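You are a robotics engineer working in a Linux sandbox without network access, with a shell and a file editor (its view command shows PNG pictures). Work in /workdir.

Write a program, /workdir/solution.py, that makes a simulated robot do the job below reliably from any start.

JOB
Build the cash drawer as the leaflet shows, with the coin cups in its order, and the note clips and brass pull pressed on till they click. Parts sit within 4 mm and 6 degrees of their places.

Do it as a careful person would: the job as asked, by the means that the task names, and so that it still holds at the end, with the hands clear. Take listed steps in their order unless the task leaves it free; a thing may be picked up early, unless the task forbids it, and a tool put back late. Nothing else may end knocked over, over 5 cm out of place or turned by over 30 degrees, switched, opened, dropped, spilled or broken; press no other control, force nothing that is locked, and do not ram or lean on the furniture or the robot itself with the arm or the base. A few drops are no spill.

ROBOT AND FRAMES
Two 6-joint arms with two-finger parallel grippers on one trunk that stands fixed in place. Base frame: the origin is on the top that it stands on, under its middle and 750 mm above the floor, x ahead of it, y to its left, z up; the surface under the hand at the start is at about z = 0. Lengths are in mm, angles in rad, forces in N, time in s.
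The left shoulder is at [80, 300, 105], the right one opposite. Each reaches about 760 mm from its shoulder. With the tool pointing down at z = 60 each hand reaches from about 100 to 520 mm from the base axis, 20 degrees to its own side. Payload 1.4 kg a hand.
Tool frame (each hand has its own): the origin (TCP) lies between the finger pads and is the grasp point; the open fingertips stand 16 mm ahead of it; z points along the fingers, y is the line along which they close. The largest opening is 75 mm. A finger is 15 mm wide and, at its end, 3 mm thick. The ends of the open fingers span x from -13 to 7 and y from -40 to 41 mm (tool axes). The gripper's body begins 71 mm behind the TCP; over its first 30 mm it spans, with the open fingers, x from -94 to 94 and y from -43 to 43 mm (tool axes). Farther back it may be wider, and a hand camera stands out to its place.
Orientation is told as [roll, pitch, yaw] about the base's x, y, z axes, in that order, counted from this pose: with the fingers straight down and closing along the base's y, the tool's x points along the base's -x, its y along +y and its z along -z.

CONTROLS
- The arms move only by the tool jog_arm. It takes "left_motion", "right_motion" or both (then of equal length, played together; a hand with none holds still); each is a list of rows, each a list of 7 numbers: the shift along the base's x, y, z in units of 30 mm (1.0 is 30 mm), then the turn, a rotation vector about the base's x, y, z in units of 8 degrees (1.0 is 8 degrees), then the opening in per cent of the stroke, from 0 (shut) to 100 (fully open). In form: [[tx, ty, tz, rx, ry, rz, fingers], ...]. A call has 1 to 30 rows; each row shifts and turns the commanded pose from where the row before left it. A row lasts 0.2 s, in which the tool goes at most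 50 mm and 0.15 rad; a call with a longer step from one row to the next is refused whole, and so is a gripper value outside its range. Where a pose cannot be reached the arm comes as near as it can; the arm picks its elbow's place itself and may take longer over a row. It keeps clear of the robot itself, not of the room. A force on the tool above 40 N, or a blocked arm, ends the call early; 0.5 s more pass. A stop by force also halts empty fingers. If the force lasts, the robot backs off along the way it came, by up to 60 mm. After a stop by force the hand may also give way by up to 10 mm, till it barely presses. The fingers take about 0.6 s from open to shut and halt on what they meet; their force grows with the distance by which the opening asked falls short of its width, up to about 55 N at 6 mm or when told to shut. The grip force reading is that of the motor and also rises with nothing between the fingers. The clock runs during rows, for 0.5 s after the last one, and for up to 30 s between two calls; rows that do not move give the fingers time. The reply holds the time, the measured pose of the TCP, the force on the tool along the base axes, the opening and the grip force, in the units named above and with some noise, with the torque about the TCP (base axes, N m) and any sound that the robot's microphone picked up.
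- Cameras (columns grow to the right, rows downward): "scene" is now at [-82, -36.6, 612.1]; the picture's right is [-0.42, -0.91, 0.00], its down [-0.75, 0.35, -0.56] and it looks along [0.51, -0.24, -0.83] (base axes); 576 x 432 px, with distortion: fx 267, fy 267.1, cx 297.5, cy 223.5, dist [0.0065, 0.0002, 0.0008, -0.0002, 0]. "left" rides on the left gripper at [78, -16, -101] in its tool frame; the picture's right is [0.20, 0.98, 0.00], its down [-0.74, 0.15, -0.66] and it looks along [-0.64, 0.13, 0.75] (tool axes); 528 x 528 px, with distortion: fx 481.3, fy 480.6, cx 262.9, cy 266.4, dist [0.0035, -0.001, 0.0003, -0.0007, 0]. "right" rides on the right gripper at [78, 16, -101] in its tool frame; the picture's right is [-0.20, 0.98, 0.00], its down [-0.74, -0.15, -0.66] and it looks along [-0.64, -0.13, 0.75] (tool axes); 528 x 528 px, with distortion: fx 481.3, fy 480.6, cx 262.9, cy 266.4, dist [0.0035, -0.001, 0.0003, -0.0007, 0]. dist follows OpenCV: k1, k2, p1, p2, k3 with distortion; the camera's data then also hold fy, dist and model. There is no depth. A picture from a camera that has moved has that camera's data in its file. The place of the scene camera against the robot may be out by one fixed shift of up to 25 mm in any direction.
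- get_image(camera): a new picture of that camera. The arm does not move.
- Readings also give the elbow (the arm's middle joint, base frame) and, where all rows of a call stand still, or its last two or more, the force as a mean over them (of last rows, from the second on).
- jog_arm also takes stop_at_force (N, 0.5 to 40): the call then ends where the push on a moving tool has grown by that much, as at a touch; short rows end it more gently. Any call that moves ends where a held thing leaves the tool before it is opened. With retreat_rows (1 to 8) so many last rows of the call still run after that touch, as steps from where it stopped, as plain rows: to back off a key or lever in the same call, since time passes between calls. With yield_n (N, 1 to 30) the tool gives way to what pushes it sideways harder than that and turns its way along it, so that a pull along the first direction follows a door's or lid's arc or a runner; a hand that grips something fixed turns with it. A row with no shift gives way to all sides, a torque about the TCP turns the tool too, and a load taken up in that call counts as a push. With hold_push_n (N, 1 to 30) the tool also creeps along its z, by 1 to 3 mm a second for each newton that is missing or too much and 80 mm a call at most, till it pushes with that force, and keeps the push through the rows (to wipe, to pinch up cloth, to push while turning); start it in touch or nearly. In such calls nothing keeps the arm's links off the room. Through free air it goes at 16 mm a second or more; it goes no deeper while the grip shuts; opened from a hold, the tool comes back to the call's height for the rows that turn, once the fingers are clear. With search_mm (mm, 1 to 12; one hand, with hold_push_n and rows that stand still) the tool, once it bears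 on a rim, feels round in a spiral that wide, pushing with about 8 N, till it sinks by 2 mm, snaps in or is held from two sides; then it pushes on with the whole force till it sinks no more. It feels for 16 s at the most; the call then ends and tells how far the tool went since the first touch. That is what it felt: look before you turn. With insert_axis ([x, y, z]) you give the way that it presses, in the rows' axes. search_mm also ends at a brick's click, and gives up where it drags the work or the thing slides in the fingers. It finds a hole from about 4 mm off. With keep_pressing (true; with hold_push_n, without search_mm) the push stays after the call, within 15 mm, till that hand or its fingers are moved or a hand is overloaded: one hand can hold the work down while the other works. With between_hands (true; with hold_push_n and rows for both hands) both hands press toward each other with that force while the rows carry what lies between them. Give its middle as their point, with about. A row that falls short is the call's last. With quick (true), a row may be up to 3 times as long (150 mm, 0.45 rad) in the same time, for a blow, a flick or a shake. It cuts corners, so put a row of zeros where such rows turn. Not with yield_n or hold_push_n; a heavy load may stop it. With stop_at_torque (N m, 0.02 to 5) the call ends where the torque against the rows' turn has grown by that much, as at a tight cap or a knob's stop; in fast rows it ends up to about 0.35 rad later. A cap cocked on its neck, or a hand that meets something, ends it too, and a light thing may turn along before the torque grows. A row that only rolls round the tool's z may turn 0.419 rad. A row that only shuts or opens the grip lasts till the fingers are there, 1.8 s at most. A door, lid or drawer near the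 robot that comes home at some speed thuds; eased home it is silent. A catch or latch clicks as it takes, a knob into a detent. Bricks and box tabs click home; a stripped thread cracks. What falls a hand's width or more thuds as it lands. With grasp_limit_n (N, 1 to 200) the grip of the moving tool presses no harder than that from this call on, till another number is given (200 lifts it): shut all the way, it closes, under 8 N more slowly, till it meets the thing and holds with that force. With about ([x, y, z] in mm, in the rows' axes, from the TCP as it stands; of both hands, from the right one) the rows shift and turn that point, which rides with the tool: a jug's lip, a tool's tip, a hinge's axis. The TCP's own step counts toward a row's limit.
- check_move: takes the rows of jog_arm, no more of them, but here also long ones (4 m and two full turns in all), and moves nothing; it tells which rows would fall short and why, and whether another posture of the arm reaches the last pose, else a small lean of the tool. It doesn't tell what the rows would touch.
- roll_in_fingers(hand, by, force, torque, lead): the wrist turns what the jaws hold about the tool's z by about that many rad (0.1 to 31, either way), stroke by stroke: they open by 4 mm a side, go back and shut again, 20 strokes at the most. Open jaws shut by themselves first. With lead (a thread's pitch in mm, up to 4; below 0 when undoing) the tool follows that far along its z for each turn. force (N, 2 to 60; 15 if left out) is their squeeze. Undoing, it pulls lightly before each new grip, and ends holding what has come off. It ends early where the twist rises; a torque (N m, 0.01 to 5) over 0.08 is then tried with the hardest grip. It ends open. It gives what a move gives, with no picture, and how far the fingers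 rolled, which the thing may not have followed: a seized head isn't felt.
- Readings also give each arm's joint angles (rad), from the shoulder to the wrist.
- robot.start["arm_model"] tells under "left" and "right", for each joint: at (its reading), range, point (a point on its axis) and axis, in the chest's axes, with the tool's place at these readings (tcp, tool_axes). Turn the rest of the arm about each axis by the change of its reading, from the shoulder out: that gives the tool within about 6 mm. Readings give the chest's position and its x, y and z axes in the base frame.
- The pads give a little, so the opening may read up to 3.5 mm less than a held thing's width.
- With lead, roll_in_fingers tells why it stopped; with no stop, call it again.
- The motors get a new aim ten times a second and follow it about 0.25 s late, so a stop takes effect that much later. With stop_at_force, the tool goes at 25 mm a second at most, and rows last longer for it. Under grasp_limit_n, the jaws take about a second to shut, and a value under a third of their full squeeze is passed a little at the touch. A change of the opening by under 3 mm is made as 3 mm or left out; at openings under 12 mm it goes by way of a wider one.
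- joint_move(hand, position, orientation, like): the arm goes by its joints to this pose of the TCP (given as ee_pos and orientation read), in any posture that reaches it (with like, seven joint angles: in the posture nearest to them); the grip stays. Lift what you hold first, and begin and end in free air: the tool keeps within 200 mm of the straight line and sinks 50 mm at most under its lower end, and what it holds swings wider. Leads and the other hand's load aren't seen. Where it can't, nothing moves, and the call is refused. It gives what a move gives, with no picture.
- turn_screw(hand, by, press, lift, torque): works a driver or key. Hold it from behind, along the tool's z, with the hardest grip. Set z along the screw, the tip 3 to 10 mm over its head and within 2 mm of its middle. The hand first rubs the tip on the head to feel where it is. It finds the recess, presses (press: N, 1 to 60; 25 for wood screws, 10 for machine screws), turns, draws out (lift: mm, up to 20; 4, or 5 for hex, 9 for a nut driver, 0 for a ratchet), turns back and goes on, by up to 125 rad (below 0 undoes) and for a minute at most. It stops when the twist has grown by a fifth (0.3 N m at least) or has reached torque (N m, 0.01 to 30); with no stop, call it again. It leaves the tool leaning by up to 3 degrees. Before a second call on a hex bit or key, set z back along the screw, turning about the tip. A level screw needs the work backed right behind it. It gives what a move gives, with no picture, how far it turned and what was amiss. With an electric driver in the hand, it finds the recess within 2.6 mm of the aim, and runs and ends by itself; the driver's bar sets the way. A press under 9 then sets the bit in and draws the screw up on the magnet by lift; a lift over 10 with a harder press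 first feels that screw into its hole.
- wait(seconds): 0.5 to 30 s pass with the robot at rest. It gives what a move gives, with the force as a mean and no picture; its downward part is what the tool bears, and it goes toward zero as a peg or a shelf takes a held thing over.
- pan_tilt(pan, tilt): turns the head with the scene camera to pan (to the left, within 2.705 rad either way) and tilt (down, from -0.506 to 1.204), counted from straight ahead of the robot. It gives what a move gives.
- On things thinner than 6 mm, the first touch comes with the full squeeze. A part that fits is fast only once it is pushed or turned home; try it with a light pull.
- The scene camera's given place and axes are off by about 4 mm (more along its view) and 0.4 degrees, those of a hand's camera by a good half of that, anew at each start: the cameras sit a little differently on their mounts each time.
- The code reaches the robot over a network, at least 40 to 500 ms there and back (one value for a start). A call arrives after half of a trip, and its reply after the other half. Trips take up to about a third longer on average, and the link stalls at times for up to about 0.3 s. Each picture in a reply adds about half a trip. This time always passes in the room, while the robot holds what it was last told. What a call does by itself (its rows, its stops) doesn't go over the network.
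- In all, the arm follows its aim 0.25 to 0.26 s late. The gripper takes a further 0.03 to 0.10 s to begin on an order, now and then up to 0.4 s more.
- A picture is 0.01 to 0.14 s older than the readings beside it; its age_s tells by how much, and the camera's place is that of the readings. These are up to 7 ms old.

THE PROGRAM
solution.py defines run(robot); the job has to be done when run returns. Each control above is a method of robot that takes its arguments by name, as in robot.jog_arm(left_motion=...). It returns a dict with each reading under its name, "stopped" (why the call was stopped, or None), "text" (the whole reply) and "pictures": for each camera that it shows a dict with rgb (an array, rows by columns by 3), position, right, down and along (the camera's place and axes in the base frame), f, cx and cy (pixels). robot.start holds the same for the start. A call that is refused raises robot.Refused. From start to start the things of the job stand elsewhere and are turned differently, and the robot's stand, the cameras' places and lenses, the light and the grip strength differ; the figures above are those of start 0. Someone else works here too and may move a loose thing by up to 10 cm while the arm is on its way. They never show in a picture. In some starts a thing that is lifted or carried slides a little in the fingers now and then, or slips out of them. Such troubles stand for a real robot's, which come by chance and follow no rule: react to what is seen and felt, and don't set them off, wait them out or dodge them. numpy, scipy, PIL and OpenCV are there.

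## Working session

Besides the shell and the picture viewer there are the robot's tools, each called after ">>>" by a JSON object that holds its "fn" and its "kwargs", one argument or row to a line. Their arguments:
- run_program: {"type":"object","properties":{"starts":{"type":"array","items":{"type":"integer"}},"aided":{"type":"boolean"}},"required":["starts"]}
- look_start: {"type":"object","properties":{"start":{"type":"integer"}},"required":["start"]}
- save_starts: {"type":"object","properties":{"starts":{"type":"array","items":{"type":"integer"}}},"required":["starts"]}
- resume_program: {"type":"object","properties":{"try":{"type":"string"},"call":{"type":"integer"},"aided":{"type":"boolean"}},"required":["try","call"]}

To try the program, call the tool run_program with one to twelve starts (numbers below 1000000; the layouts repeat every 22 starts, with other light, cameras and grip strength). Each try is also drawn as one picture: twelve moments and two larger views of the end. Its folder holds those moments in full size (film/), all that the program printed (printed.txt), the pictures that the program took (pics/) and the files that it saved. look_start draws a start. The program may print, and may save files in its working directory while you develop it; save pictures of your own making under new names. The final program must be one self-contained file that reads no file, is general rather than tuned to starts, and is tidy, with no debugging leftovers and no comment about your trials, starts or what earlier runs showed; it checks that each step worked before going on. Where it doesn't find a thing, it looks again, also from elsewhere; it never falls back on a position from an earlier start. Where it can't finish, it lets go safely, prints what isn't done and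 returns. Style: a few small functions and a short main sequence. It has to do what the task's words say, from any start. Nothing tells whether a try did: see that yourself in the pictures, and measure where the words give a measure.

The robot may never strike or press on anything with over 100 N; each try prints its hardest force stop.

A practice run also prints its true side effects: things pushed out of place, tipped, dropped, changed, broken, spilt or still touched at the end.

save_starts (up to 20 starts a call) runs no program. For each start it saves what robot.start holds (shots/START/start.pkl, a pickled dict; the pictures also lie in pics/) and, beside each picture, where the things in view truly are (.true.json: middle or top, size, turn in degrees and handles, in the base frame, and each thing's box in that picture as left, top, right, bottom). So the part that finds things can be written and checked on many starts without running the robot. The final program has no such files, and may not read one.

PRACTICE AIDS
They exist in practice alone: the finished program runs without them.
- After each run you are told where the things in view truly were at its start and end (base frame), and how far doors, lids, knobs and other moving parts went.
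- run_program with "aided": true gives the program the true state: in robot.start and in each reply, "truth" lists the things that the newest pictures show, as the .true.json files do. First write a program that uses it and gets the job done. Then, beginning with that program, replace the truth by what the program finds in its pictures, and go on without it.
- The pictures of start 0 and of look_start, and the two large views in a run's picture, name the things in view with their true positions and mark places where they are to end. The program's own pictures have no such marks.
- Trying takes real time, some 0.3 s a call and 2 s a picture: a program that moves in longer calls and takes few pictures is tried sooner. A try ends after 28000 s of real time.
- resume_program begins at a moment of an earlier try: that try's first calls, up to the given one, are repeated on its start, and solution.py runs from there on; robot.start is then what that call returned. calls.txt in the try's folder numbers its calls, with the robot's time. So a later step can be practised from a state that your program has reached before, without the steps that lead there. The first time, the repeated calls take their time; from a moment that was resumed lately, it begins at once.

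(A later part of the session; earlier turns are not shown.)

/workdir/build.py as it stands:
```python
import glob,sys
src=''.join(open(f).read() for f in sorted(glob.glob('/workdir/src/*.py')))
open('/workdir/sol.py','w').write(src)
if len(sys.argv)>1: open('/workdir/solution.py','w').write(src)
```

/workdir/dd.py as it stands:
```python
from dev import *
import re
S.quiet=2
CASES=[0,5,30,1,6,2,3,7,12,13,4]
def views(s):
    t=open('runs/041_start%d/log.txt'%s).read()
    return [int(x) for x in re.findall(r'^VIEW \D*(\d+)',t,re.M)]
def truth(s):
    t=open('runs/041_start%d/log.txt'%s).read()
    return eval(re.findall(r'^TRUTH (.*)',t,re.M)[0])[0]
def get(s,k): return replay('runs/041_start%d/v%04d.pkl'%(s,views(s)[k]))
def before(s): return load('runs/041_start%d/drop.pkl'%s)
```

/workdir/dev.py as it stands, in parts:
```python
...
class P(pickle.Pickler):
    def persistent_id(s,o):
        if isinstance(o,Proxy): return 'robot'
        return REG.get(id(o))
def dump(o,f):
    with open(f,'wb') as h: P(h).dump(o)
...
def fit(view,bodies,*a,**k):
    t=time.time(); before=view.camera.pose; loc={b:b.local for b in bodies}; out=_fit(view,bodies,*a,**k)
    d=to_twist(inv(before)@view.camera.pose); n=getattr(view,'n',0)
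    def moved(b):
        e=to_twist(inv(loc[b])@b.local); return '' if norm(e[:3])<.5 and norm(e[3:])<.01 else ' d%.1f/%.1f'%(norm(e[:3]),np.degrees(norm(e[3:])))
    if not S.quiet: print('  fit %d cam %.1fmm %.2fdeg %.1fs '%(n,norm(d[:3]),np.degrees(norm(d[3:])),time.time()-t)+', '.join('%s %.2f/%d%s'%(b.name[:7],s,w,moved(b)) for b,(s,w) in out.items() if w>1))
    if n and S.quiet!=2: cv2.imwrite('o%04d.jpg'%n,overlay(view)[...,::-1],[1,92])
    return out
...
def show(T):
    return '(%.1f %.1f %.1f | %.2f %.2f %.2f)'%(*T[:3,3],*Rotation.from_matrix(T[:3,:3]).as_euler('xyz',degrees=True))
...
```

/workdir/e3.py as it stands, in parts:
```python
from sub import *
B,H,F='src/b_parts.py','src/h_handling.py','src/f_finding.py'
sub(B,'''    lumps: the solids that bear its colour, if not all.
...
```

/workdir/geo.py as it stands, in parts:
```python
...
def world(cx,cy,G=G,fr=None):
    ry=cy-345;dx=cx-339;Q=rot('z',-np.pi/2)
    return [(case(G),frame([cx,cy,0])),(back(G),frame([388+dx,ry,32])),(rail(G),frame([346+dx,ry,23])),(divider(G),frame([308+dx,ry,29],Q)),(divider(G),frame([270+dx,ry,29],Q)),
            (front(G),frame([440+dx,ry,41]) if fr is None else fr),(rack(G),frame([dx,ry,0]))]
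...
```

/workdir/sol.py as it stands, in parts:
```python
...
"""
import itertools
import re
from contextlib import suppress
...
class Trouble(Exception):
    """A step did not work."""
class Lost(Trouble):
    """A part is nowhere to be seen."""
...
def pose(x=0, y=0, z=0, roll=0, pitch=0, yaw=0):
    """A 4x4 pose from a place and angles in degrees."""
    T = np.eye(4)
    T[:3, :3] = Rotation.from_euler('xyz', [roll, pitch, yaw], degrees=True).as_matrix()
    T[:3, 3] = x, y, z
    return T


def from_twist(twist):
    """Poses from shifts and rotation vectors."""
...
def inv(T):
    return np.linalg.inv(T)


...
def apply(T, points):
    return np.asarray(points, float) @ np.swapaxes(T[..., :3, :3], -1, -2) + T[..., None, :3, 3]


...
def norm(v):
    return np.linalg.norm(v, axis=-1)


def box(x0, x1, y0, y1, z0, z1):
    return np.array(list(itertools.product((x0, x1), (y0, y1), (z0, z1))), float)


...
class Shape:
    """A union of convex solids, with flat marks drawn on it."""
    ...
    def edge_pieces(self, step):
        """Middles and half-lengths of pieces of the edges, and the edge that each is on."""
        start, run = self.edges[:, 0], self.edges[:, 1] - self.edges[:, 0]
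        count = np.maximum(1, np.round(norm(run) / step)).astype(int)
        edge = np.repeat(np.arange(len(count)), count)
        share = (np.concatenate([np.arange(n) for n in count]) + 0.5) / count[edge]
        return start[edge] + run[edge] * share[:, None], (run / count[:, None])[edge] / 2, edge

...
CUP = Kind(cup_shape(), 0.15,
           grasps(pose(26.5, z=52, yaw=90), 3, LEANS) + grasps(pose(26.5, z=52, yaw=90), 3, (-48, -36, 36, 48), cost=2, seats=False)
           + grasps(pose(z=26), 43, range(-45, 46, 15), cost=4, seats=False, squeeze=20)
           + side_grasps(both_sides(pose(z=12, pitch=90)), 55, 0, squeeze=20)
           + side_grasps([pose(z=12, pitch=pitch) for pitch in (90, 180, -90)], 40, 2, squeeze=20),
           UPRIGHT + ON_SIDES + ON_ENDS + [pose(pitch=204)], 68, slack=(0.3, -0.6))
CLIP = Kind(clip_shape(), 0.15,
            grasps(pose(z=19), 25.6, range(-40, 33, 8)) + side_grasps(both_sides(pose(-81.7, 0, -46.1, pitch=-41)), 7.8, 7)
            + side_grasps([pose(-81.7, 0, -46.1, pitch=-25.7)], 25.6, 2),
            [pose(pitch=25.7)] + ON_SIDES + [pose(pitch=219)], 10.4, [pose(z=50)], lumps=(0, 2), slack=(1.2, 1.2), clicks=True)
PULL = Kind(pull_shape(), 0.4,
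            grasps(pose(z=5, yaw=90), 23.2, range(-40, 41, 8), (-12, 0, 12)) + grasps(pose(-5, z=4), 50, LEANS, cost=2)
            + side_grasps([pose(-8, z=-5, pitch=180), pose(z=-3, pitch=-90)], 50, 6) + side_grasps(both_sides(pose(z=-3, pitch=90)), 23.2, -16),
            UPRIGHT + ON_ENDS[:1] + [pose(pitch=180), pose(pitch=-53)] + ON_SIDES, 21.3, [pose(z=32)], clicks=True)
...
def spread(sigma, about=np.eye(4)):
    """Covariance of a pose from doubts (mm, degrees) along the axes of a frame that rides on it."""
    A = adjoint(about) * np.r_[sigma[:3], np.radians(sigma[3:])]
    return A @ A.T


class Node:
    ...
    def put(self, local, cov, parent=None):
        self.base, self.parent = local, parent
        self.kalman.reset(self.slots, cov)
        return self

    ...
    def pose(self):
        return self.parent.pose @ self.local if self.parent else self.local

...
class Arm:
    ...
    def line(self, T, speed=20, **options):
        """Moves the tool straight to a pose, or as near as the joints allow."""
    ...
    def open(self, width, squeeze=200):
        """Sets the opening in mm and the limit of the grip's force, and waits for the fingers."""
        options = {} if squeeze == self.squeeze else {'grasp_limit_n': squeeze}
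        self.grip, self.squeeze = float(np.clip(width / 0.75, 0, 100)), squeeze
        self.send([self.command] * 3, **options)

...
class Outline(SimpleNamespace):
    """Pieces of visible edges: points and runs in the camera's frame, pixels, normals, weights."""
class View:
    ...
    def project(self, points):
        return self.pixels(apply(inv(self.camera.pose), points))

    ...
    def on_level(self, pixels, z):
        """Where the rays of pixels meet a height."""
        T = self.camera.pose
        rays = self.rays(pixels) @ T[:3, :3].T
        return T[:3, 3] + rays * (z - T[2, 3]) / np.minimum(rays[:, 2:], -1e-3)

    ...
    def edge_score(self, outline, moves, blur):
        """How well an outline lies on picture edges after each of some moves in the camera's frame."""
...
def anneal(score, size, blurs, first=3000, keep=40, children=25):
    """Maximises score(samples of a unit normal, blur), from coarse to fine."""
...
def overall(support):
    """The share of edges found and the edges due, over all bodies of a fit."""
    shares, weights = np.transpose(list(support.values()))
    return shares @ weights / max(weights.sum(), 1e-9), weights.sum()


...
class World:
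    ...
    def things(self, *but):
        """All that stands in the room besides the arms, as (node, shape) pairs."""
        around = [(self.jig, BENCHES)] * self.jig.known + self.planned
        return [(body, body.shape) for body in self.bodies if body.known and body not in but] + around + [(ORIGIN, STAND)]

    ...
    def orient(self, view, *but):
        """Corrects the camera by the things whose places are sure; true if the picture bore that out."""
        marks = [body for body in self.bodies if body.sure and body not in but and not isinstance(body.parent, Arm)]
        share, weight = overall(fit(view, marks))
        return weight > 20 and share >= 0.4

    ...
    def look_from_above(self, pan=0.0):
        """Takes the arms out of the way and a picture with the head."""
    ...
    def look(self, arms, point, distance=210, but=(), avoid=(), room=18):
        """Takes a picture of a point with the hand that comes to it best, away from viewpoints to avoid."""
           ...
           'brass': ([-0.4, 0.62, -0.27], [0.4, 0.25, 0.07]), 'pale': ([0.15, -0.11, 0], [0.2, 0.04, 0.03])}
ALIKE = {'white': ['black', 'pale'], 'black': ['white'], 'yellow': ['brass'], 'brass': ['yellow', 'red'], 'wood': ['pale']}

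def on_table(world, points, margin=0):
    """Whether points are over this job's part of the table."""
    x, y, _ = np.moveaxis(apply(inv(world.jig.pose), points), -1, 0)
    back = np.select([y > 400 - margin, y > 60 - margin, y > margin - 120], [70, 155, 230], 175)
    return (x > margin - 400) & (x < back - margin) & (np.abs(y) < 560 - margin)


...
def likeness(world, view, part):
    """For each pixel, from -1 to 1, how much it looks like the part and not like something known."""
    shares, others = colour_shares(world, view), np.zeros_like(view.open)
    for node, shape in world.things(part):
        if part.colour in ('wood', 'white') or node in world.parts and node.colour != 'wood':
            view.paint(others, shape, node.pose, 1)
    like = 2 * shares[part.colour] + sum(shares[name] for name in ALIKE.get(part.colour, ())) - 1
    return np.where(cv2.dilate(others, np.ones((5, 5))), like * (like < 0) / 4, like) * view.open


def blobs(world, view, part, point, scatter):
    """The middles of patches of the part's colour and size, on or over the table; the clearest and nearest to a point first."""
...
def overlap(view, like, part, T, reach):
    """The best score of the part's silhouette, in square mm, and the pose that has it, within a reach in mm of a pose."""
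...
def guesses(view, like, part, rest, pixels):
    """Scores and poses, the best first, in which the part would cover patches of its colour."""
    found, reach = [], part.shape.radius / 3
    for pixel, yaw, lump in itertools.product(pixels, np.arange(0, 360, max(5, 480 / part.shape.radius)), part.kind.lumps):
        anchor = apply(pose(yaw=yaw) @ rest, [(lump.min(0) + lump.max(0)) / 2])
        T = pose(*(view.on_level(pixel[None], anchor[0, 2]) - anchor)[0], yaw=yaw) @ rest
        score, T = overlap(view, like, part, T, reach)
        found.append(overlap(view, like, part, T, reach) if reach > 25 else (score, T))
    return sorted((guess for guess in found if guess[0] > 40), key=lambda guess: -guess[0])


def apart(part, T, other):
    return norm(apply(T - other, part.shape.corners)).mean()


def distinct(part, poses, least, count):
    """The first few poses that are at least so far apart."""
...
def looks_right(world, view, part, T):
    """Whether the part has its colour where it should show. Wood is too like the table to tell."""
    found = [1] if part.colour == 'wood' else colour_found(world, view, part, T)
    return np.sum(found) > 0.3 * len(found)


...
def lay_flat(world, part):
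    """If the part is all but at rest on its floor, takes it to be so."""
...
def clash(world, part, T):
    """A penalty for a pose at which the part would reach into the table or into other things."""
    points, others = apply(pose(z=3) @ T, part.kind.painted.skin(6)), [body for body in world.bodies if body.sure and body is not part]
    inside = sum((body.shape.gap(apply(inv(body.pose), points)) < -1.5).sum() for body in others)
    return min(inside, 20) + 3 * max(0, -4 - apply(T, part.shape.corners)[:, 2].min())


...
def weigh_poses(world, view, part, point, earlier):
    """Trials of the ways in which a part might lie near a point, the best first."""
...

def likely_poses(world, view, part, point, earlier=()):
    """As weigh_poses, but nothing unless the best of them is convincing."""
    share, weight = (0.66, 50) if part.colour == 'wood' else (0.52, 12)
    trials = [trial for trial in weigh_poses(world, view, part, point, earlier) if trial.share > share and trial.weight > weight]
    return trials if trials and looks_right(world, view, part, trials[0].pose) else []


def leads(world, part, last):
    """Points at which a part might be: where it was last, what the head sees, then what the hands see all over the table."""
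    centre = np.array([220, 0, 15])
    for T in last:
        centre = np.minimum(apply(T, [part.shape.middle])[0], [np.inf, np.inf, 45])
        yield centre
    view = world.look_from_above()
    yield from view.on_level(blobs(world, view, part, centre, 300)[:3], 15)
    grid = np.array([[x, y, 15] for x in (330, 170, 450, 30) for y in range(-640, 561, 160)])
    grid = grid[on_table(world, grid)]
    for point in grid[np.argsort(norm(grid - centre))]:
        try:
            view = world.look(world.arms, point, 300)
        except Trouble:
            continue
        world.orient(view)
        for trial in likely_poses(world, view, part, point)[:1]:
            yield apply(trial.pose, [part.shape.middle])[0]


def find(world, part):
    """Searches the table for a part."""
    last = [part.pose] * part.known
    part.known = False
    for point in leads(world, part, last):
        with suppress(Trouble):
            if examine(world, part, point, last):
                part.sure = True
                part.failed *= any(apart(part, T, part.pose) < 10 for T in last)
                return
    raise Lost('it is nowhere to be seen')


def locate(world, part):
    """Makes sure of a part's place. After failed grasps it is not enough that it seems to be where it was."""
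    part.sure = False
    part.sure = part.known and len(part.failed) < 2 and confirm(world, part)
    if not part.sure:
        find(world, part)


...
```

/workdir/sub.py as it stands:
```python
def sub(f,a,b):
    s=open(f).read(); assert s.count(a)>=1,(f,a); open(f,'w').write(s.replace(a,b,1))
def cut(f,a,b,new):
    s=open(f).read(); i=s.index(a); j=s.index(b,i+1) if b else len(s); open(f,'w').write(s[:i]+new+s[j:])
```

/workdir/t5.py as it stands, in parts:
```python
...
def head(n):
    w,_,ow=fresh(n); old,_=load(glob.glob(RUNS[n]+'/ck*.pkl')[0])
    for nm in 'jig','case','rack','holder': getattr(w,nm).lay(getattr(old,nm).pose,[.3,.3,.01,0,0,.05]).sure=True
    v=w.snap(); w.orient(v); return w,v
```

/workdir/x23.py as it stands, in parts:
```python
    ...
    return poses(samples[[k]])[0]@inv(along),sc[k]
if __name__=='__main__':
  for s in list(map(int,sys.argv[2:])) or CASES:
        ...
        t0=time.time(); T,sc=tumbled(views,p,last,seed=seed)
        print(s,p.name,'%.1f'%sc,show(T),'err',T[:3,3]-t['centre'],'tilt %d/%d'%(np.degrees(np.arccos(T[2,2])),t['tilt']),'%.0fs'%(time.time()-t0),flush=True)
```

```bash
cd /workdir && cp -r src old/src_041 && cat sub.py && cat > x24.py <<'E'
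from dd import *
import copy
def still_view(world, view, part):
    world.orient(view, part)
    view = copy.copy(view)
    view.camera = SimpleNamespace(pose=view.camera.pose, kalman=world.kalman, jacobian=lambda: 0)
    view.scene = [(body, body.shape) for body in world.bodies]
    return view
def stray_edges(world, view):
    known, view = view.outline([body for body in world.bodies if body.known]), copy.copy(view)
    ends = np.rint(np.stack([known.pixels - known.along, known.pixels + known.along], 1)).astype(np.int32)
    view.open, view.maps = cv2.polylines(view.open.copy(), list(ends), False, 0, TH if view.size[0]==view.size[1] else 1), {}
    return view
TH=3
def tumbled(views, part, last, roll, scatter):
    size = np.ptp(part.shape.corners, axis=0); lengthwise = pose(yaw=90 * (size[0] < size[1]))
    points, runs, _ = Shape([box(*np.outer(np.sort(size)[[2, 0, 1]], [-0.5, 0.5]).ravel())]).edge_pieces(30)
    outline = Outline(points=points, runs=runs, weight=1.0*(norm(runs) > 10))
    T = last @ lengthwise; start = np.r_[T[:2, 3], 40, roll, 0, np.degrees(np.arctan2(T[1, 0], T[0, 0]))]
    def poses(s):
        v = start + s * [scatter, scatter, 25, 12, 11, scatter*0.45]
        T = np.tile(np.eye(4), (len(s), 1, 1)); T[:, :3, 3] = v[:, :3]; T[:, :3, :3] = Rotation.from_euler('xyz', v[:, 3:], degrees=True).as_matrix()
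        return T
    def score(s, blur):
        T = poses(s)
        return sum(v.edge_score(outline, inv(v.camera.pose) @ T, blur if v.size[0]==v.size[1] else max(1, blur // 3)) for v in views) - (s ** 2).sum(1)*0.1-s[:,3]**2*0.4
    best = anneal(score, 6, (10, 10, 10, 6, 6, 4, 4, 2, 2), 60000, 150)
    return [poses(best[None])[0] @ pose(roll=flip) @ inv(lengthwise) for flip in (0, 180)]
def trial(world, views, part, T):
    kalman = world.kalman; saved = kalman.x.copy(), kalman.cov.copy()
    half = np.ptp(part.shape.corners, axis=0) / 2
    part.known = True
    for _ in range(2):
        part.put(T, spread(np.r_[4, 4, 4, 250 / np.sqrt(half @ half - half ** 2)]))
        support = {view: fit(view, [part], 0)[part] for view in views}
        T = part.pose
    share, weight = overall(support)
    part.known = False
    kalman.x, kalman.cov = saved
    return SimpleNamespace(pose=T, share=share, weight=weight, score=(share - 0.45) * weight - clash(world, part, T), support=support)
if __name__=='__main__':
  for s in list(map(int,sys.argv[2:])) or CASES:
    views=[]
    for k in map(int,sys.argv[1]):
        w,a,v=get(s,k); p=w.boards[s%5]; p.known=False
        if k==0: last=p.pose
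        views.append(still_view(w,v,p))
    for v in views: v.scene=[(b,b.shape) for b in w.bodies]; v.camera.kalman=w.kalman
    t=truth(s); t0=time.time()
    stray=[stray_edges(w,v) for v in views]
    cand=[T for roll in range(0,180,30) for T in tumbled(stray,p,last,roll,50)]; t1=time.time()
    cand=distinct(p,cand,4,12)
    tr=sorted((trial(w,views,p,T) for T in cand),key=lambda t:-t.score)
    print(s,p.name,len(cand),'%.0fs %.0fs'%(t1-t0,time.time()-t1))
    for x in [tr[0]]+[x for x in tr if apart(p,x.pose,tr[0].pose)>8][:2]:
        T=x.pose; print('   %.0f %.2f/%d'%(x.score,x.share,x.weight),show(T),'err',T[:3,3]-t['centre'],'tilt %d/%d'%(np.degrees(np.arccos(T[2,2])),t['tilt']),' '.join('%.2f/%d'%y for y in x.support.values()),flush=True)
E
(python x24.py 0123 0 5 30 1 6 > tmp/o1.txt &  python x24.py 0123 2 3 7 12 13 4 > tmp/o2.txt; wait); cat tmp/o1.txt tmp/o2.txt
```

```text
def sub(f,a,b):
    s=open(f).read(); assert s.count(a)>=1,(f,a); open(f,'w').write(s.replace(a,b,1))
def cut(f,a,b,new):
    s=open(f).read(); i=s.index(a); j=s.index(b,i+1) if b else len(s); open(f,'w').write(s[:i]+new+s[j:])
0 back board 10 5s 4s
   121 0.81/332 (493.1 -377.2 15.8 | -77.67 85.75 -82.35) err [ 4.09 -1.23 -0.21] tilt 89/90 0.79/118 0.81/13 0.83/114 0.83/85
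   87 0.78/263 (493.1 -377.1 15.9 | -103.23 -85.70 98.53) err [ 4.07 -1.06 -0.14] tilt 90/90 0.76/88 0.73/12 0.81/78 0.78/83
   12 0.49/276 (535.0 -406.2 43.1 | -175.19 -26.80 173.23) err [ 45.99 -30.23  27.08] tilt 152/90 0.53/85 0.54/18 0.52/89 0.42/82
5 back board 10 4s 4s
   146 0.82/394 (501.1 -396.2 23.2 | -0.00 41.03 3.96) err [-0.88  1.75  0.24] tilt 41/40 0.79/85 0.84/22 0.84/142 0.82/143
   112 0.81/312 (501.1 -396.2 23.3 | 179.99 -41.08 -176.05) err [-0.9   1.77  0.26] tilt 138/40 0.78/64 0.84/24 0.84/116 0.79/107
   112 0.81/311 (501.1 -396.2 23.2 | 180.00 -41.10 -176.05) err [-0.9   1.77  0.24] tilt 138/40 0.78/64 0.84/24 0.84/115 0.79/107
30 back board 10 4s 3s
   105 0.76/339 (358.4 -522.4 35.3 | 2.07 -56.86 -2.05) err [-3.58 -5.39  0.35] tilt 56/56 0.77/93 0.79/20 0.78/114 0.72/110
   65 0.60/435 (358.4 -522.0 35.2 | 178.14 56.96 178.14) err [-3.57 -4.97  0.22] tilt 123/56 0.56/131 0.81/19 0.65/140 0.56/144
   63 0.68/298 (356.9 -532.1 26.3 | 1.38 -76.97 -1.62) err [ -5.08 -15.09  -8.68] tilt 76/56 0.80/106 0.80/12 0.63/104 0.54/74
1 cross rail 8 4s 3s
   89 0.80/249 (381.6 -512.4 19.9 | 30.09 89.74 32.19) err [-0.4  -1.4  -0.06] tilt 89/90 0.76/66 0.83/11 0.80/66 0.83/105
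   71 0.73/258 (381.6 -512.3 20.0 | 164.73 -89.64 -162.65) err [-0.44 -1.28 -0.05] tilt 90/90 0.68/65 0.79/12 0.71/66 0.75/113
   70 0.72/259 (380.6 -511.7 20.7 | 77.83 -89.75 -75.58) err [-1.38 -0.73  0.72] tilt 89/90 0.68/66 0.81/12 0.71/68 0.74/112
6 cross rail 8 4s 3s
   128 0.84/328 (365.0 -423.3 33.9 | -0.11 -0.79 -0.86) err [-0.96  1.72 -0.09] tilt 0/0 0.82/75 0.84/13 0.84/113 0.84/126
   107 0.80/304 (365.1 -423.2 33.8 | -179.91 0.77 179.17) err [-0.91  1.79 -0.15] tilt 179/0 0.83/69 0.84/11 0.80/107 0.79/116
   21 0.53/247 (379.1 -418.2 41.1 | 177.92 55.45 178.02) err [13.1   6.83  7.12] tilt 124/0 0.67/74 0.47/10 0.43/61 0.50/101
2 divider 10 4s 4s
   91 0.80/257 (314.2 -391.7 38.8 | 96.47 16.39 -60.92) err [ 1.2  -3.68 -0.22] tilt 96/96 0.76/45 0.85/16 0.82/105 0.80/90
   19 0.61/119 (438.6 -328.1 30.1 | 32.34 -3.63 -90.05) err [125.6   59.92  -8.93] tilt 32/96 0.80/59 0.56/7 0.36/8 0.41/44
   19 0.61/120 (445.2 -328.5 19.5 | -147.61 -3.78 -90.15) err [132.16  59.49 -19.52] tilt 147/96 0.80/62 0.62/6 0.32/11 0.38/39
3 divider 11 4s 4s
   120 0.84/310 (330.0 -226.7 10.4 | -108.69 -2.47 -23.22) err [-1.95 -3.68 -0.62] tilt 108/108 0.84/76 0.85/19 0.84/112 0.82/102
   22 0.53/270 (331.1 -234.1 12.9 | 78.28 1.15 -18.80) err [ -0.93 -11.15   1.9 ] tilt 78/108 0.47/63 0.70/17 0.46/88 0.61/100
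   15 0.52/268 (332.7 -232.9 11.6 | 78.77 1.75 -18.12) err [ 0.68 -9.89  0.58] tilt 78/108 0.45/59 0.73/15 0.46/91 0.59/101
7 divider 10 4s 4s
   101 0.83/263 (389.9 -24.4 50.4 | -100.20 -23.26 -65.47) err [ 0.88 -1.38 -0.6 ] tilt 99/99 0.84/71 0.83/9 0.84/104 0.81/78
   -19 0.38/259 (384.5 -25.9 51.3 | 78.79 -22.77 -60.59) err [-4.54 -2.89  0.27] tilt 79/99 0.36/67 0.77/9 0.38/111 0.34/71
   -20 0.38/277 (384.7 -25.7 51.3 | 79.42 -22.82 -60.83) err [-4.35 -2.74  0.26] tilt 80/99 0.37/85 0.78/9 0.38/110 0.33/71
12 divider 10 3s 4s
   92 0.83/243 (348.0 -518.7 19.9 | 89.60 -0.45 -81.12) err [ 3.01  0.34 -0.14] tilt 89/90 0.84/67 0.79/10 0.82/97 0.83/68
   -18 0.38/244 (349.7 -522.2 23.2 | -89.15 3.64 -86.56) err [ 4.7  -3.16  3.21] tilt 89/90 0.43/61 0.63/9 0.40/102 0.26/71
   -18 0.37/241 (350.1 -517.5 22.3 | -87.98 0.67 -86.89) err [5.14 1.53 2.26] tilt 87/90 0.47/66 0.69/8 0.37/98 0.25/67
13 divider 10 3s 4s
   86 0.79/250 (349.5 -433.2 50.8 | -73.35 26.44 -56.24) err [-0.51 -0.17 -0.19] tilt 75/75 0.76/54 0.83/8 0.78/76 0.82/110
   2 0.46/271 (345.7 -435.2 49.6 | 111.45 24.83 -51.11) err [-4.32 -2.17 -1.38] tilt 109/75 0.54/58 0.68/9 0.40/95 0.45/107
   -4 0.43/75 (480.5 -559.5 51.8 | 40.43 21.56 -61.16) err [ 130.5  -126.5     0.83] tilt 44/75 0.66/13 0.65/4 0.44/28 0.27/29
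4 oak front 12 4s 4s
   134 0.81/372 (261.7 -81.3 88.5 | -5.46 0.39 0.55) err [ 1.7   5.75 -0.52] tilt 5/6 0.82/110 0.83/40 0.80/94 0.80/126
   41 0.56/361 (261.3 -76.7 86.4 | -175.08 -0.12 -179.68) err [ 1.34 10.26 -2.61] tilt 175/6 0.58/104 0.74/41 0.38/93 0.63/122
   -3 0.45/362 (264.0 -65.3 77.6 | -174.19 -1.42 179.46) err [  3.98  21.68 -11.42] tilt 174/6 0.53/98 0.71/39 0.37/88 0.36/135
```

```bash
cd /workdir && (python x24.py 023  > tmp/o1.txt &  python x24.py 05 > tmp/o2.txt; wait); grep -A2 '^[0-9]' tmp/o1.txt | grep -v '^--' | cut -c1-150; echo;  grep -A2 '^[0-9]' tmp/o2.txt | grep -v '^--'| cut -c1-150
```

```text
0 back board 10 3s 3s
   116 0.81/318 (493.1 -377.2 15.8 | -77.67 85.75 -82.35) err [ 4.09 -1.23 -0.21] tilt 89/90 0.79/118 0.83/114 0.83/85
   83 0.78/251 (493.1 -377.1 15.8 | -103.18 -85.71 98.50) err [ 4.09 -1.08 -0.16] tilt 90/90 0.75/88 0.81/78 0.78/84
5 back board 8 3s 3s
   138 0.82/373 (501.1 -396.2 23.2 | 0.00 41.02 3.97) err [-0.88  1.76  0.24] tilt 41/40 0.78/85 0.84/143 0.82/143
   103 0.81/288 (501.1 -396.2 23.2 | 179.99 -41.07 -176.04) err [-0.9   1.78  0.25] tilt 138/40 0.78/65 0.84/116 0.78/107
30 back board 12 3s 4s
   65 0.69/284 (356.9 -528.3 26.8 | -1.70 -76.71 1.39) err [ -5.06 -11.26  -8.15] tilt 76/56 0.82/106 0.66/105 0.54/73
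   46 0.63/292 (356.8 -557.6 24.9 | 6.29 -77.43 -6.43) err [ -5.2  -40.57 -10.08] tilt 77/56 0.73/116 0.59/104 0.54/70
1 cross rail 6 3s 2s
   84 0.80/238 (381.6 -512.4 19.9 | 29.82 89.74 31.93) err [-0.4  -1.4  -0.06] tilt 89/90 0.76/66 0.81/66 0.83/105
   69 0.72/255 (381.5 -512.1 20.1 | 161.15 -89.71 -159.06) err [-0.53 -1.13  0.06] tilt 90/90 0.69/73 0.71/68 0.75/113
6 cross rail 12 3s 3s
   122 0.84/315 (365.0 -423.3 33.9 | -0.12 -0.78 -0.87) err [-0.98  1.71 -0.08] tilt 0/0 0.82/75 0.84/113 0.84/126
   103 0.80/293 (365.1 -423.2 33.8 | -179.92 0.77 179.17) err [-0.92  1.77 -0.15] tilt 179/0 0.83/69 0.80/107 0.79/116
2 divider 10 3s 3s
   94 0.81/260 (314.1 -391.9 38.8 | 96.56 16.51 -60.73) err [ 1.14 -3.87 -0.16] tilt 96/96 0.80/62 0.82/105 0.81/93
   -5 0.45/257 (324.9 -387.2 38.6 | -82.08 18.01 -60.94) err [11.9   0.84 -0.39] tilt 82/96 0.57/67 0.45/99 0.36/90
3 divider 12 3s 4s
   113 0.84/290 (330.0 -226.7 10.4 | -108.70 -2.46 -23.21) err [-1.96 -3.68 -0.62] tilt 108/108 0.84/76 0.84/112 0.82/102
   16 0.52/254 (330.6 -234.0 12.9 | 77.76 1.02 -18.69) err [ -1.45 -10.99   1.91] tilt 77/108 0.46/63 0.44/88 0.62/101
7 divider 10 3s 3s
   97 0.83/254 (389.9 -24.4 50.4 | -100.22 -23.26 -65.47) err [ 0.88 -1.38 -0.6 ] tilt 99/99 0.84/71 0.84/104 0.81/78
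   13 0.50/280 (389.8 -24.4 50.4 | 79.62 -23.26 -65.38) err [ 0.83 -1.42 -0.58] tilt 80/99 0.57/93 0.52/97 0.40/89
12 divider 10 3s 3s
   88 0.83/232 (348.0 -518.7 19.9 | 89.58 -0.44 -81.12) err [ 3.01  0.34 -0.14] tilt 89/90 0.84/67 0.82/97 0.83/68
   -23 0.35/233 (350.5 -517.7 21.3 | -90.53 0.09 -87.76) err [5.48 1.34 1.32] tilt 90/90 0.43/50 0.39/98 0.26/85
13 divider 10 3s 3s
   82 0.79/242 (349.5 -433.2 50.8 | -73.36 26.45 -56.25) err [-0.51 -0.17 -0.19] tilt 75/75 0.75/54 0.78/76 0.82/110
   1 0.46/262 (345.6 -435.2 49.6 | 111.51 24.86 -51.17) err [-4.36 -2.19 -1.42] tilt 109/75 0.54/58 0.41/96 0.45/107
4 oak front 12 3s 3s
   -11 0.51/217 (273.1 24.9 46.3 | -5.94 3.65 0.29) err [ 13.12 111.89 -42.7 ] tilt 6/6 0.57/93 0.52/54 0.42/69
   -12 0.49/221 (272.9 21.6 46.7 | -174.62 -3.99 -179.47) err [ 12.93 108.55 -42.32] tilt 173/6 0.54/93 0.42/63 0.48/64

0 back board 12 2s 3s
   73 0.79/215 (493.0 -376.8 16.2 | -78.51 85.72 -83.18) err [ 4.   -0.83  0.16] tilt 89/90 0.79/118 0.78/96
   47 0.75/154 (493.1 -377.1 15.9 | -108.39 -85.51 103.73) err [ 4.13 -1.06 -0.08] tilt 91/90 0.75/88 0.75/66
5 back board 12 2s 3s
   86 0.81/239 (501.1 -396.3 22.9 | -0.17 41.74 3.82) err [-0.94  1.66 -0.08] tilt 41/40 0.78/84 0.82/154
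   68 0.76/215 (501.1 -396.4 22.4 | -179.88 -42.63 -176.20) err [-0.93  1.6  -0.63] tilt 137/40 0.76/109 0.77/106
30 back board 10 2s 2s
   46 0.66/258 (356.5 -549.2 24.9 | -0.68 -80.60 0.41) err [ -5.49 -32.24 -10.11] tilt 80/56 0.78/116 0.55/141
   20 0.54/215 (386.8 -570.4 51.8 | -179.86 5.21 179.35) err [ 24.8  -53.44  16.83] tilt 174/56 0.60/94 0.50/120
1 cross rail 12 2s 2s
   65 0.82/175 (381.6 -512.4 20.0 | 35.28 89.54 37.58) err [-0.36 -1.4   0.04] tilt 89/90 0.77/64 0.84/111
   48 0.71/187 (381.5 -512.1 20.3 | 148.88 -89.62 -146.63) err [-0.54 -1.09  0.31] tilt 90/90 0.69/73 0.72/114
6 cross rail 10 2s 2s
   69 0.82/187 (364.9 -422.7 34.3 | -0.40 0.20 -0.83) err [-1.06  2.26  0.34] tilt 0/0 0.79/72 0.83/114
   63 0.81/176 (365.0 -419.0 34.2 | -179.81 -0.16 179.15) err [-1.03  6.    0.16] tilt 179/0 0.83/71 0.79/104
2 divider 12 2s 3s
   26 0.77/133 (450.2 -330.7 12.0 | 32.80 0.41 -87.37) err [137.2   57.28 -26.99] tilt 32/96 0.84/114 0.35/18
   1 0.68/79 (449.9 -326.8 12.5 | -147.08 0.69 -87.25) err [136.87  61.25 -26.5 ] tilt 147/96 0.79/60 0.34/19
3 divider 11 2s 3s
   51 0.83/132 (329.9 -226.6 10.6 | -107.88 -2.45 -23.28) err [-2.05 -3.62 -0.4 ] tilt 107/108 0.84/76 0.82/56
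   10 0.53/124 (332.4 -227.1 12.9 | 74.27 0.18 -23.94) err [ 0.38 -4.12  1.92] tilt 74/108 0.52/67 0.54/56
7 divider 12 2s 3s
   68 0.82/182 (390.4 -24.2 49.9 | -100.52 -22.89 -65.31) err [ 1.39 -1.17 -1.14] tilt 99/99 0.84/71 0.82/110
   -10 0.39/168 (390.0 -22.6 51.0 | 88.70 -20.36 -65.83) err [0.97 0.4  0.02] tilt 88/99 0.54/62 0.31/106
12 divider 10 2s 2s
   44 0.84/113 (348.1 -518.8 19.7 | 89.89 -0.57 -81.13) err [ 3.09  0.18 -0.26] tilt 89/90 0.84/67 0.85/45
   6 0.54/93 (324.0 -550.7 50.2 | -164.28 17.81 -78.53) err [-21.01 -31.72  30.21] tilt 156/90 0.63/57 0.38/35
13 divider 12 2s 3s
   50 0.78/149 (349.5 -433.2 50.9 | -73.39 26.42 -56.16) err [-0.48 -0.15 -0.14] tilt 75/75 0.76/56 0.79/93
   1 0.46/129 (345.5 -435.5 49.4 | 110.94 24.85 -51.25) err [-4.45 -2.53 -1.6 ] tilt 108/75 0.53/58 0.39/70
4 oak front 12 3s 2s
   88 0.82/234 (261.6 -82.2 89.4 | -5.54 0.19 0.62) err [1.64 4.83 0.38] tilt 5/6 0.82/110 0.83/124
   30 0.59/214 (258.6 -76.9 96.1 | -174.30 0.46 -179.35) err [-1.44 10.14  7.08] tilt 174/6 0.53/105 0.64/109
```

```bash
cd /workdir && cat > e.py <<'E'
from sub import *
f='src/f_finding.py'
sub('src/a_geometry.py','import itertools\n','import copy\nimport itertools\n')
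cut(f,'def likely_poses(','def locate(','''def likely_poses(world, view, part, point, earlier=()):
    """As weigh_poses, but nothing unless the best of them is convincing."""
    trials = [trial for trial in weigh_poses(world, view, part, point, earlier) if trial.share > 0.52 and trial.weight > 12]
    return trials if trials and looks_right(world, view, part, trials[0].pose) else []


def frozen(world, view):
    """Two copies of a view that stay valid when its camera moves on: the whole, and one without the edges of known things."""
    view = copy.copy(view)
    view.camera = SimpleNamespace(pose=view.camera.pose, kalman=world.kalman, jacobian=lambda: 0)
    view.scene = [(body, body.shape) for body in world.bodies]
    known, stray = view.outline([body for body in world.bodies if body.known]), copy.copy(view)
    lines = np.rint(np.stack([known.pixels - known.along, known.pixels + known.along], 1)).astype(np.int32)
    stray.open, stray.maps = cv2.polylines(view.open.copy(), list(lines), False, 0, 2), {}
    return view, stray


def fallen_poses(views, board, point, roll):
    """The poses of a board, near a point and a roll about its length, that best lay its long edges on those of some pictures."""
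    size = np.ptp(board.shape.corners, axis=0)
    half, lengthwise = np.sort(size)[[2, 0, 1]] / 2, pose(yaw=90 * (size[0] < size[1]))
    x, y = (board.pose @ lengthwise)[:2, 0]
    points, runs, _ = Shape([box(*np.outer(half, [-1, 1]).ravel())]).edge_pieces(30)

    def poses(samples):
        values = np.r_[point[:2], 45, roll, 0, np.degrees(np.arctan2(y, x))] + samples * [50, 50, 25, 10, 11, 25]
        return from_twist(np.c_[values[:, :3], Rotation.from_euler('xyz', values[:, 3:], degrees=True).as_rotvec()])

    def score(samples, blur):
        T, total = poses(samples), -samples ** 2 @ [0.1, 0.1, 0.1, 0.5, 0.1, 0.1]
        for view in views:
            eye = (inv(poses(np.zeros((1, 6)))[0]) @ view.camera.pose)[:3, 3]
            shows = (np.isclose(np.abs(points), half) & (points * (eye - points) > 0)).any(1) & (norm(runs) > 10)
            outline = Outline(points=points[shows], runs=runs[shows], weight=np.ones(shows.sum()))
            total += view.edge_score(outline, inv(view.camera.pose) @ T, blur)
        return total
    best = poses(anneal(score, 6, (10, 10, 10, 6, 6, 4, 4, 2, 2), 150000, 300)[None])[0]
    return [best @ pose(roll=over, yaw=around) @ inv(lengthwise) for over in (0, 180) for around in (0, 180)]


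def try_board(world, views, board, T):
    """What would come of fitting a board to several pictures. It is unlikely to have turned end for end."""
    kalman, half = world.kalman, np.ptp(board.shape.corners, axis=0) / 2
    saved, ahead = (kalman.x.copy(), kalman.cov.copy(), board.base, board.parent), board.pose[:3, half.argmax()]
    for _ in range(2):
        board.put(T, spread(np.r_[4, 4, 4, 250 / np.sqrt(half @ half - half ** 2)]))
        share, weight = overall({view: fit(view, [board], 0)[board] for view in views})
        T = board.pose
    score = (share - 0.5) * weight - clash(world, board, T) + 3 * len(views) * (T[:3, half.argmax()] @ ahead)
    trial = SimpleNamespace(pose=T, cov=kalman.cov[board.slots, board.slots], share=share, weight=weight, score=score)
    kalman.x, kalman.cov, board.base, board.parent = saved
    return trial


def examine_board(world, board, point, poses):
    """As examine, for a board, which may have come down across other things and is known by its edges alone."""
    eyes, views = [], []
    while len(views) < 6:
        view = look_at(world, board, point, eyes)
        world.orient(view, board)
        views.append(frozen(world, view))
        if len(views) < 2:
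            continue
        whole, stray = zip(*views)
        poses = poses + [T for roll in range(0, 180, 30) for T in fallen_poses(stray, board, point, roll)]
        best, *others = sorted((try_board(world, whole, board, T) for T in distinct(board, poses, 4, 30)), key=lambda trial: -trial.score)
        rival = max(trial.score for trial in others if apart(board, trial.pose, best.pose) > 8)
        if len(views) > 2 and best.weight > 100 and best.share > 0.8 - 0.02 * len(views) and best.score - rival > 24 - 4 * len(views):
            board.put(best.pose, best.cov * 4)
            lay_flat(world, board)
            return True
        if best.score > 8 * len(views):
            point, poses = best.pose[:3, 3], [best.pose]
        elif len(views) > 2:
            break
    return False


def leads(world, part, last):
    """Points at which a part might be: where it was last, what the head sees, then what the hands see all over the table."""
    centre = np.array([220, 0, 15])
    for T in last:
        centre = np.minimum(apply(T, [part.shape.middle])[0], [np.inf, np.inf, 45])
        yield centre
    grid = np.array([[x, y, 15] for x in (330, 170, 450, 30) for y in range(-640, 561, 160)])
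    grid = sorted(grid[on_table(world, grid)], key=lambda point: norm(point - centre))
    if part in world.boards:
        yield from grid[:8]
        return
    view = world.look_from_above()
    yield from view.on_level(blobs(world, view, part, centre, 300)[:3], 15)
    for point in grid:
        try:
            view = world.look(world.arms, point, 300)
        except Trouble:
            continue
        world.orient(view)
        for trial in likely_poses(world, view, part, point)[:1]:
            yield apply(trial.pose, [part.shape.middle])[0]


def find(world, part):
    """Searches the table for a part."""
    last = [part.pose] * (part.known or part in world.boards)
    part.known = False
    for point in leads(world, part, last):
        with suppress(Trouble):
            if (examine_board if part in world.boards else examine)(world, part, point, last):
                part.known = part.sure = True
                part.failed *= any(apart(part, T, part.pose) < 10 for T in last)
                return
    raise Lost('it is nowhere to be seen')


''')
sub(f,"""        if part.colour in ('wood', 'white') or node""","""        if part.colour == 'white' or node""")
sub(f,""", 'brass': ['yellow', 'red'], 'wood': ['pale']}""",""", 'brass': ['yellow', 'red']}""")
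sub(f,"""        score, T = overlap(view, like, part, T, reach)
        found.append(overlap(view, like, part, T, reach) if reach > 25 else (score, T))
""","""        found.append(overlap(view, like, part, T, reach))
""")
E
python e.py && python build.py && python -c "
from sol import *
print(CLIP.shape.radius,CUP.shape.radius,PULL.shape.radius)" && cat > x25.py <<'E'
from dd import *
def run_case(s,order):
    w=get(s,0)[0]; p=w.boards[s%5]; it=iter(order); n=[0]
    def look_at(world,part,point,eyes):
        k=next(it,None)
        if k is None: raise Trouble('out of views')
        w2,a,v=get(s,k); w2.boards[s%5].known=False; w2.orient(v); n[0]+=1
        v.camera=SimpleNamespace(pose=w.jig.pose@inv(w2.jig.pose)@v.camera.pose); return v
    sol.look_at=look_at; w.orient=lambda *a:0
    log=[]; _t=sol.try_board
    def tb(*a): x=_t(*a); log.append((len(a[1]),x)); return x
    sol.try_board=tb
    p.known=False; t0=time.time()
    try: ok=sol.examine_board(w,p,np.minimum(p.middle,[1e9,1e9,45]),[p.pose])
    except Trouble: ok=False
    sol.try_board=_t; del w.orient
    t=truth(s); T=p.pose; p.known=p.sure=ok
    txt=''
    for k in sorted({k for k,_ in log}):
        tr=sorted((x for kk,x in log if kk==k),key=lambda x:-x.score); txt+=' | %d: %.2f/%d %d>%d'%(k,tr[0].share,tr[0].weight,tr[0].score,max(x.score for x in tr if apart(p,x.pose,tr[0].pose)>8))
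    print(s,p.name,ok,n,'err',T[:3,3]-t['centre'],'tilt %d/%d'%(np.degrees(np.arccos(T[2,2])),t['tilt']),txt,'%.0fs'%(time.time()-t0),flush=True)
    return w,p
if __name__=='__main__':
    for s in list(map(int,sys.argv[2:])) or CASES:
        w,p=run_case(s,list(map(int,sys.argv[1])))
        if p.known:
            w2,_,h=get(s,1); w.overview=h; h.camera=w.head; w.head.base=w2.head.base; h.scene=[(b,b.shape) for b in w.bodies]
            w.robot=None; dump((w,None),'tmp/found%d.pkl'%s)
E
(python x25.py 02345  > tmp/o1.txt 2>&1 &  python x25.py 05432 > tmp/o2.txt 2>&1; wait); cat tmp/o1.txt; echo; cat tmp/o2.txt
```

```text
57.96733994241931 41.40821174598101 32.05311997294491
0 back board True [3] err [ 4.11 -1.23 -0.22] tilt 89/90  | 2: 0.81/234 78>65 | 3: 0.81/319 109>91 23s
Traceback (most recent call last):
  File "/workdir/x25.py", line 28, in <module>
    w.robot=None; dump((w,None),'tmp/found%d.pkl'%s)
                  ~~~~^^^^^^^^^^^^^^^^^^^^^^^^^^^^^^
  File "/workdir/dev.py", line 37, in dump
    with open(f,'wb') as h: P(h).dump(o)
                            ~~~~~~~~~^^^
AttributeError: Can't get local object 'replay.<locals>.R'

0 back board True [3] err [ 3.98 -0.85  0.25] tilt 89/90  | 2: 0.79/215 67>54 | 3: 0.80/324 107>87 21s
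Traceback (most recent call last):
  File "/workdir/x25.py", line 28, in <module>
    w.robot=None; dump((w,None),'tmp/found%d.pkl'%s)
                  ~~~~^^^^^^^^^^^^^^^^^^^^^^^^^^^^^^
  File "/workdir/dev.py", line 37, in dump
    with open(f,'wb') as h: P(h).dump(o)
                            ~~~~~~~~~^^^
AttributeError: Can't get local object 'replay.<locals>.R'
```

```bash
cd /workdir && python - <<'E'
from sub import *
sub('dev.py',"if isinstance(o,Proxy): return 'robot'","if isinstance(o,Proxy) or type(o).__name__=='R': return 'robot'")
E
(python x25.py 02345  > tmp/o1.txt 2>&1 &  python x25.py 05432 > tmp/o2.txt 2>&1; wait); cat tmp/o1.txt; echo; cat tmp/o2.txt
```

```text
0 back board True [3] err [ 4.11 -1.23 -0.22] tilt 89/90  | 2: 0.81/234 78>65 | 3: 0.81/319 109>91 24s
5 back board True [3] err [-0.78  1.81  0.23] tilt 41/40  | 2: 0.82/227 78>65 | 3: 0.82/372 128>107 22s
30 back board True [3] err [-3.48  1.37  1.06] tilt 56/56  | 2: 0.82/209 73>56 | 3: 0.82/320 112>66 25s
1 cross rail True [3] err [-0.37 -1.42 -0.08] tilt 89/90  | 2: 0.79/134 44>33 | 3: 0.81/235 81>63 22s
6 cross rail True [3] err [-0.97  1.66 -0.05] tilt 0/0  | 2: 0.83/188 69>60 | 3: 0.84/315 115>97 26s
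2 divider False [3] err [41.57 70.14 96.87] tilt 1/96  | 2: 0.63/32 -12>-12 | 3: 0.60/48 -12>-15 26s
3 divider True [3] err [-1.9  -3.68 -0.62] tilt 108/108  | 2: 0.84/188 70>16 | 3: 0.84/290 106>18 27s
7 divider True [3] err [ 0.89 -1.36 -0.61] tilt 99/99  | 2: 0.84/177 65>16 | 3: 0.83/256 92>-6 27s
12 divider True [3] err [ 3.    0.36 -0.13] tilt 89/90  | 2: 0.83/163 59>3 | 3: 0.83/232 84>-2 25s
13 divider True [3] err [-0.5  -0.16 -0.17] tilt 75/75  | 2: 0.77/132 40>1 | 3: 0.79/241 77>-5 26s
4 oak front True [4] err [ 1.86  5.36 -0.23] tilt 5/6  | 2: 0.50/135 6>-1 | 3: 0.64/344 58>38 | 4: 0.80/469 153>114 50s

0 back board True [3] err [ 3.98 -0.85  0.25] tilt 89/90  | 2: 0.79/215 67>54 | 3: 0.80/324 107>87 22s
5 back board True [3] err [-0.83  1.8   0.02] tilt 41/40  | 2: 0.81/239 80>68 | 3: 0.80/366 120>99 22s
30 back board True [3] err [-3.56  1.14  0.66] tilt 56/56  | 2: 0.81/223 75>57 | 3: 0.82/323 112>83 25s
1 cross rail True [3] err [-0.33 -1.32 -0.01] tilt 89/90  | 2: 0.82/176 62>49 | 3: 0.83/309 109>92 21s
6 cross rail True [3] err [-1.11  1.65 -0.2 ] tilt 0/0  | 2: 0.84/188 70>63 | 3: 0.84/294 110>97 27s
2 divider True [3] err [ 1.32 -3.5  -0.48] tilt 95/96  | 2: 0.81/164 56>24 | 3: 0.80/224 76>5 27s
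3 divider True [3] err [-1.91 -3.68 -0.39] tilt 107/108  | 2: 0.84/132 50>6 | 3: 0.84/210 79>12 26s
7 divider True [3] err [ 1.01 -1.26 -0.54] tilt 99/99  | 2: 0.82/183 63>-1 | 3: 0.82/297 103>5 27s
12 divider True [3] err [ 2.99  0.34 -0.11] tilt 89/90  | 2: 0.84/112 43>2 | 3: 0.83/186 70>-6 26s
13 divider True [3] err [-0.5  -0.18 -0.21] tilt 75/75  | 2: 0.78/147 46>0 | 3: 0.81/246 82>-3 26s
4 oak front True [3] err [1.84 4.85 0.18] tilt 5/6  | 2: 0.82/236 82>66 | 3: 0.82/370 126>98 30s
```

```bash
cd /workdir && cat > x26.py <<'E'
from x25 import *
s=int(sys.argv[2]); _f=sol.fallen_poses; ims=[]
def fp(views,board,point,roll):
    out=_f(views,board,point,roll); print(len(views),roll,show(out[0]))
    if len(views)==3:
        if not ims: ims.extend(v.rgb*(v.open[...,None]) for v in views)
        for v,im in zip(views,ims):
            for a,b in v.project(apply(out[0],board.shape.edges)).astype(int): cv2.line(im,tuple(map(int,a)),tuple(map(int,b)),(255,0,255),1)
        cv2.imwrite('tmp/a.png',cv2.hconcat([im[::-1,::-1,::-1] for im in ims]))
    return out
sol.fallen_poses=fp
run_case(s,list(map(int,sys.argv[1])))
E
python x26.py 023 2
```

```text
2 0 (416.4 -360.9 -27.6 | 0.35 -1.71 -92.23)
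2 30 (465.6 -320.1 -16.5 | 27.60 4.19 -85.09)
2 60 (364.1 -358.3 -8.4 | 58.99 18.20 -60.79)
2 90 (359.6 -350.9 12.1 | 97.22 17.96 -61.46)
2 120 (358.1 -342.2 8.3 | 112.09 15.45 -61.71)
2 150 (413.1 -342.2 24.0 | 146.23 3.03 -86.13)
3 0 (390.3 -374.9 -11.0 | 3.69 -5.13 -99.01)
3 30 (469.0 -284.3 -20.6 | 32.71 -0.09 -88.27)
3 60 (365.9 -355.2 -10.5 | 58.74 19.51 -58.48)
3 90 (314.6 -391.0 39.0 | 93.43 16.55 -61.91)
3 120 (353.4 -376.1 55.7 | 122.18 14.67 -62.37)
3 150 (413.6 -342.7 23.2 | 149.27 2.74 -86.30)
2 divider False [3] err [41.57 70.14 96.87] tilt 1/96  | 2: 0.63/32 -12>-12 | 3: 0.60/48 -12>-15 22s
```

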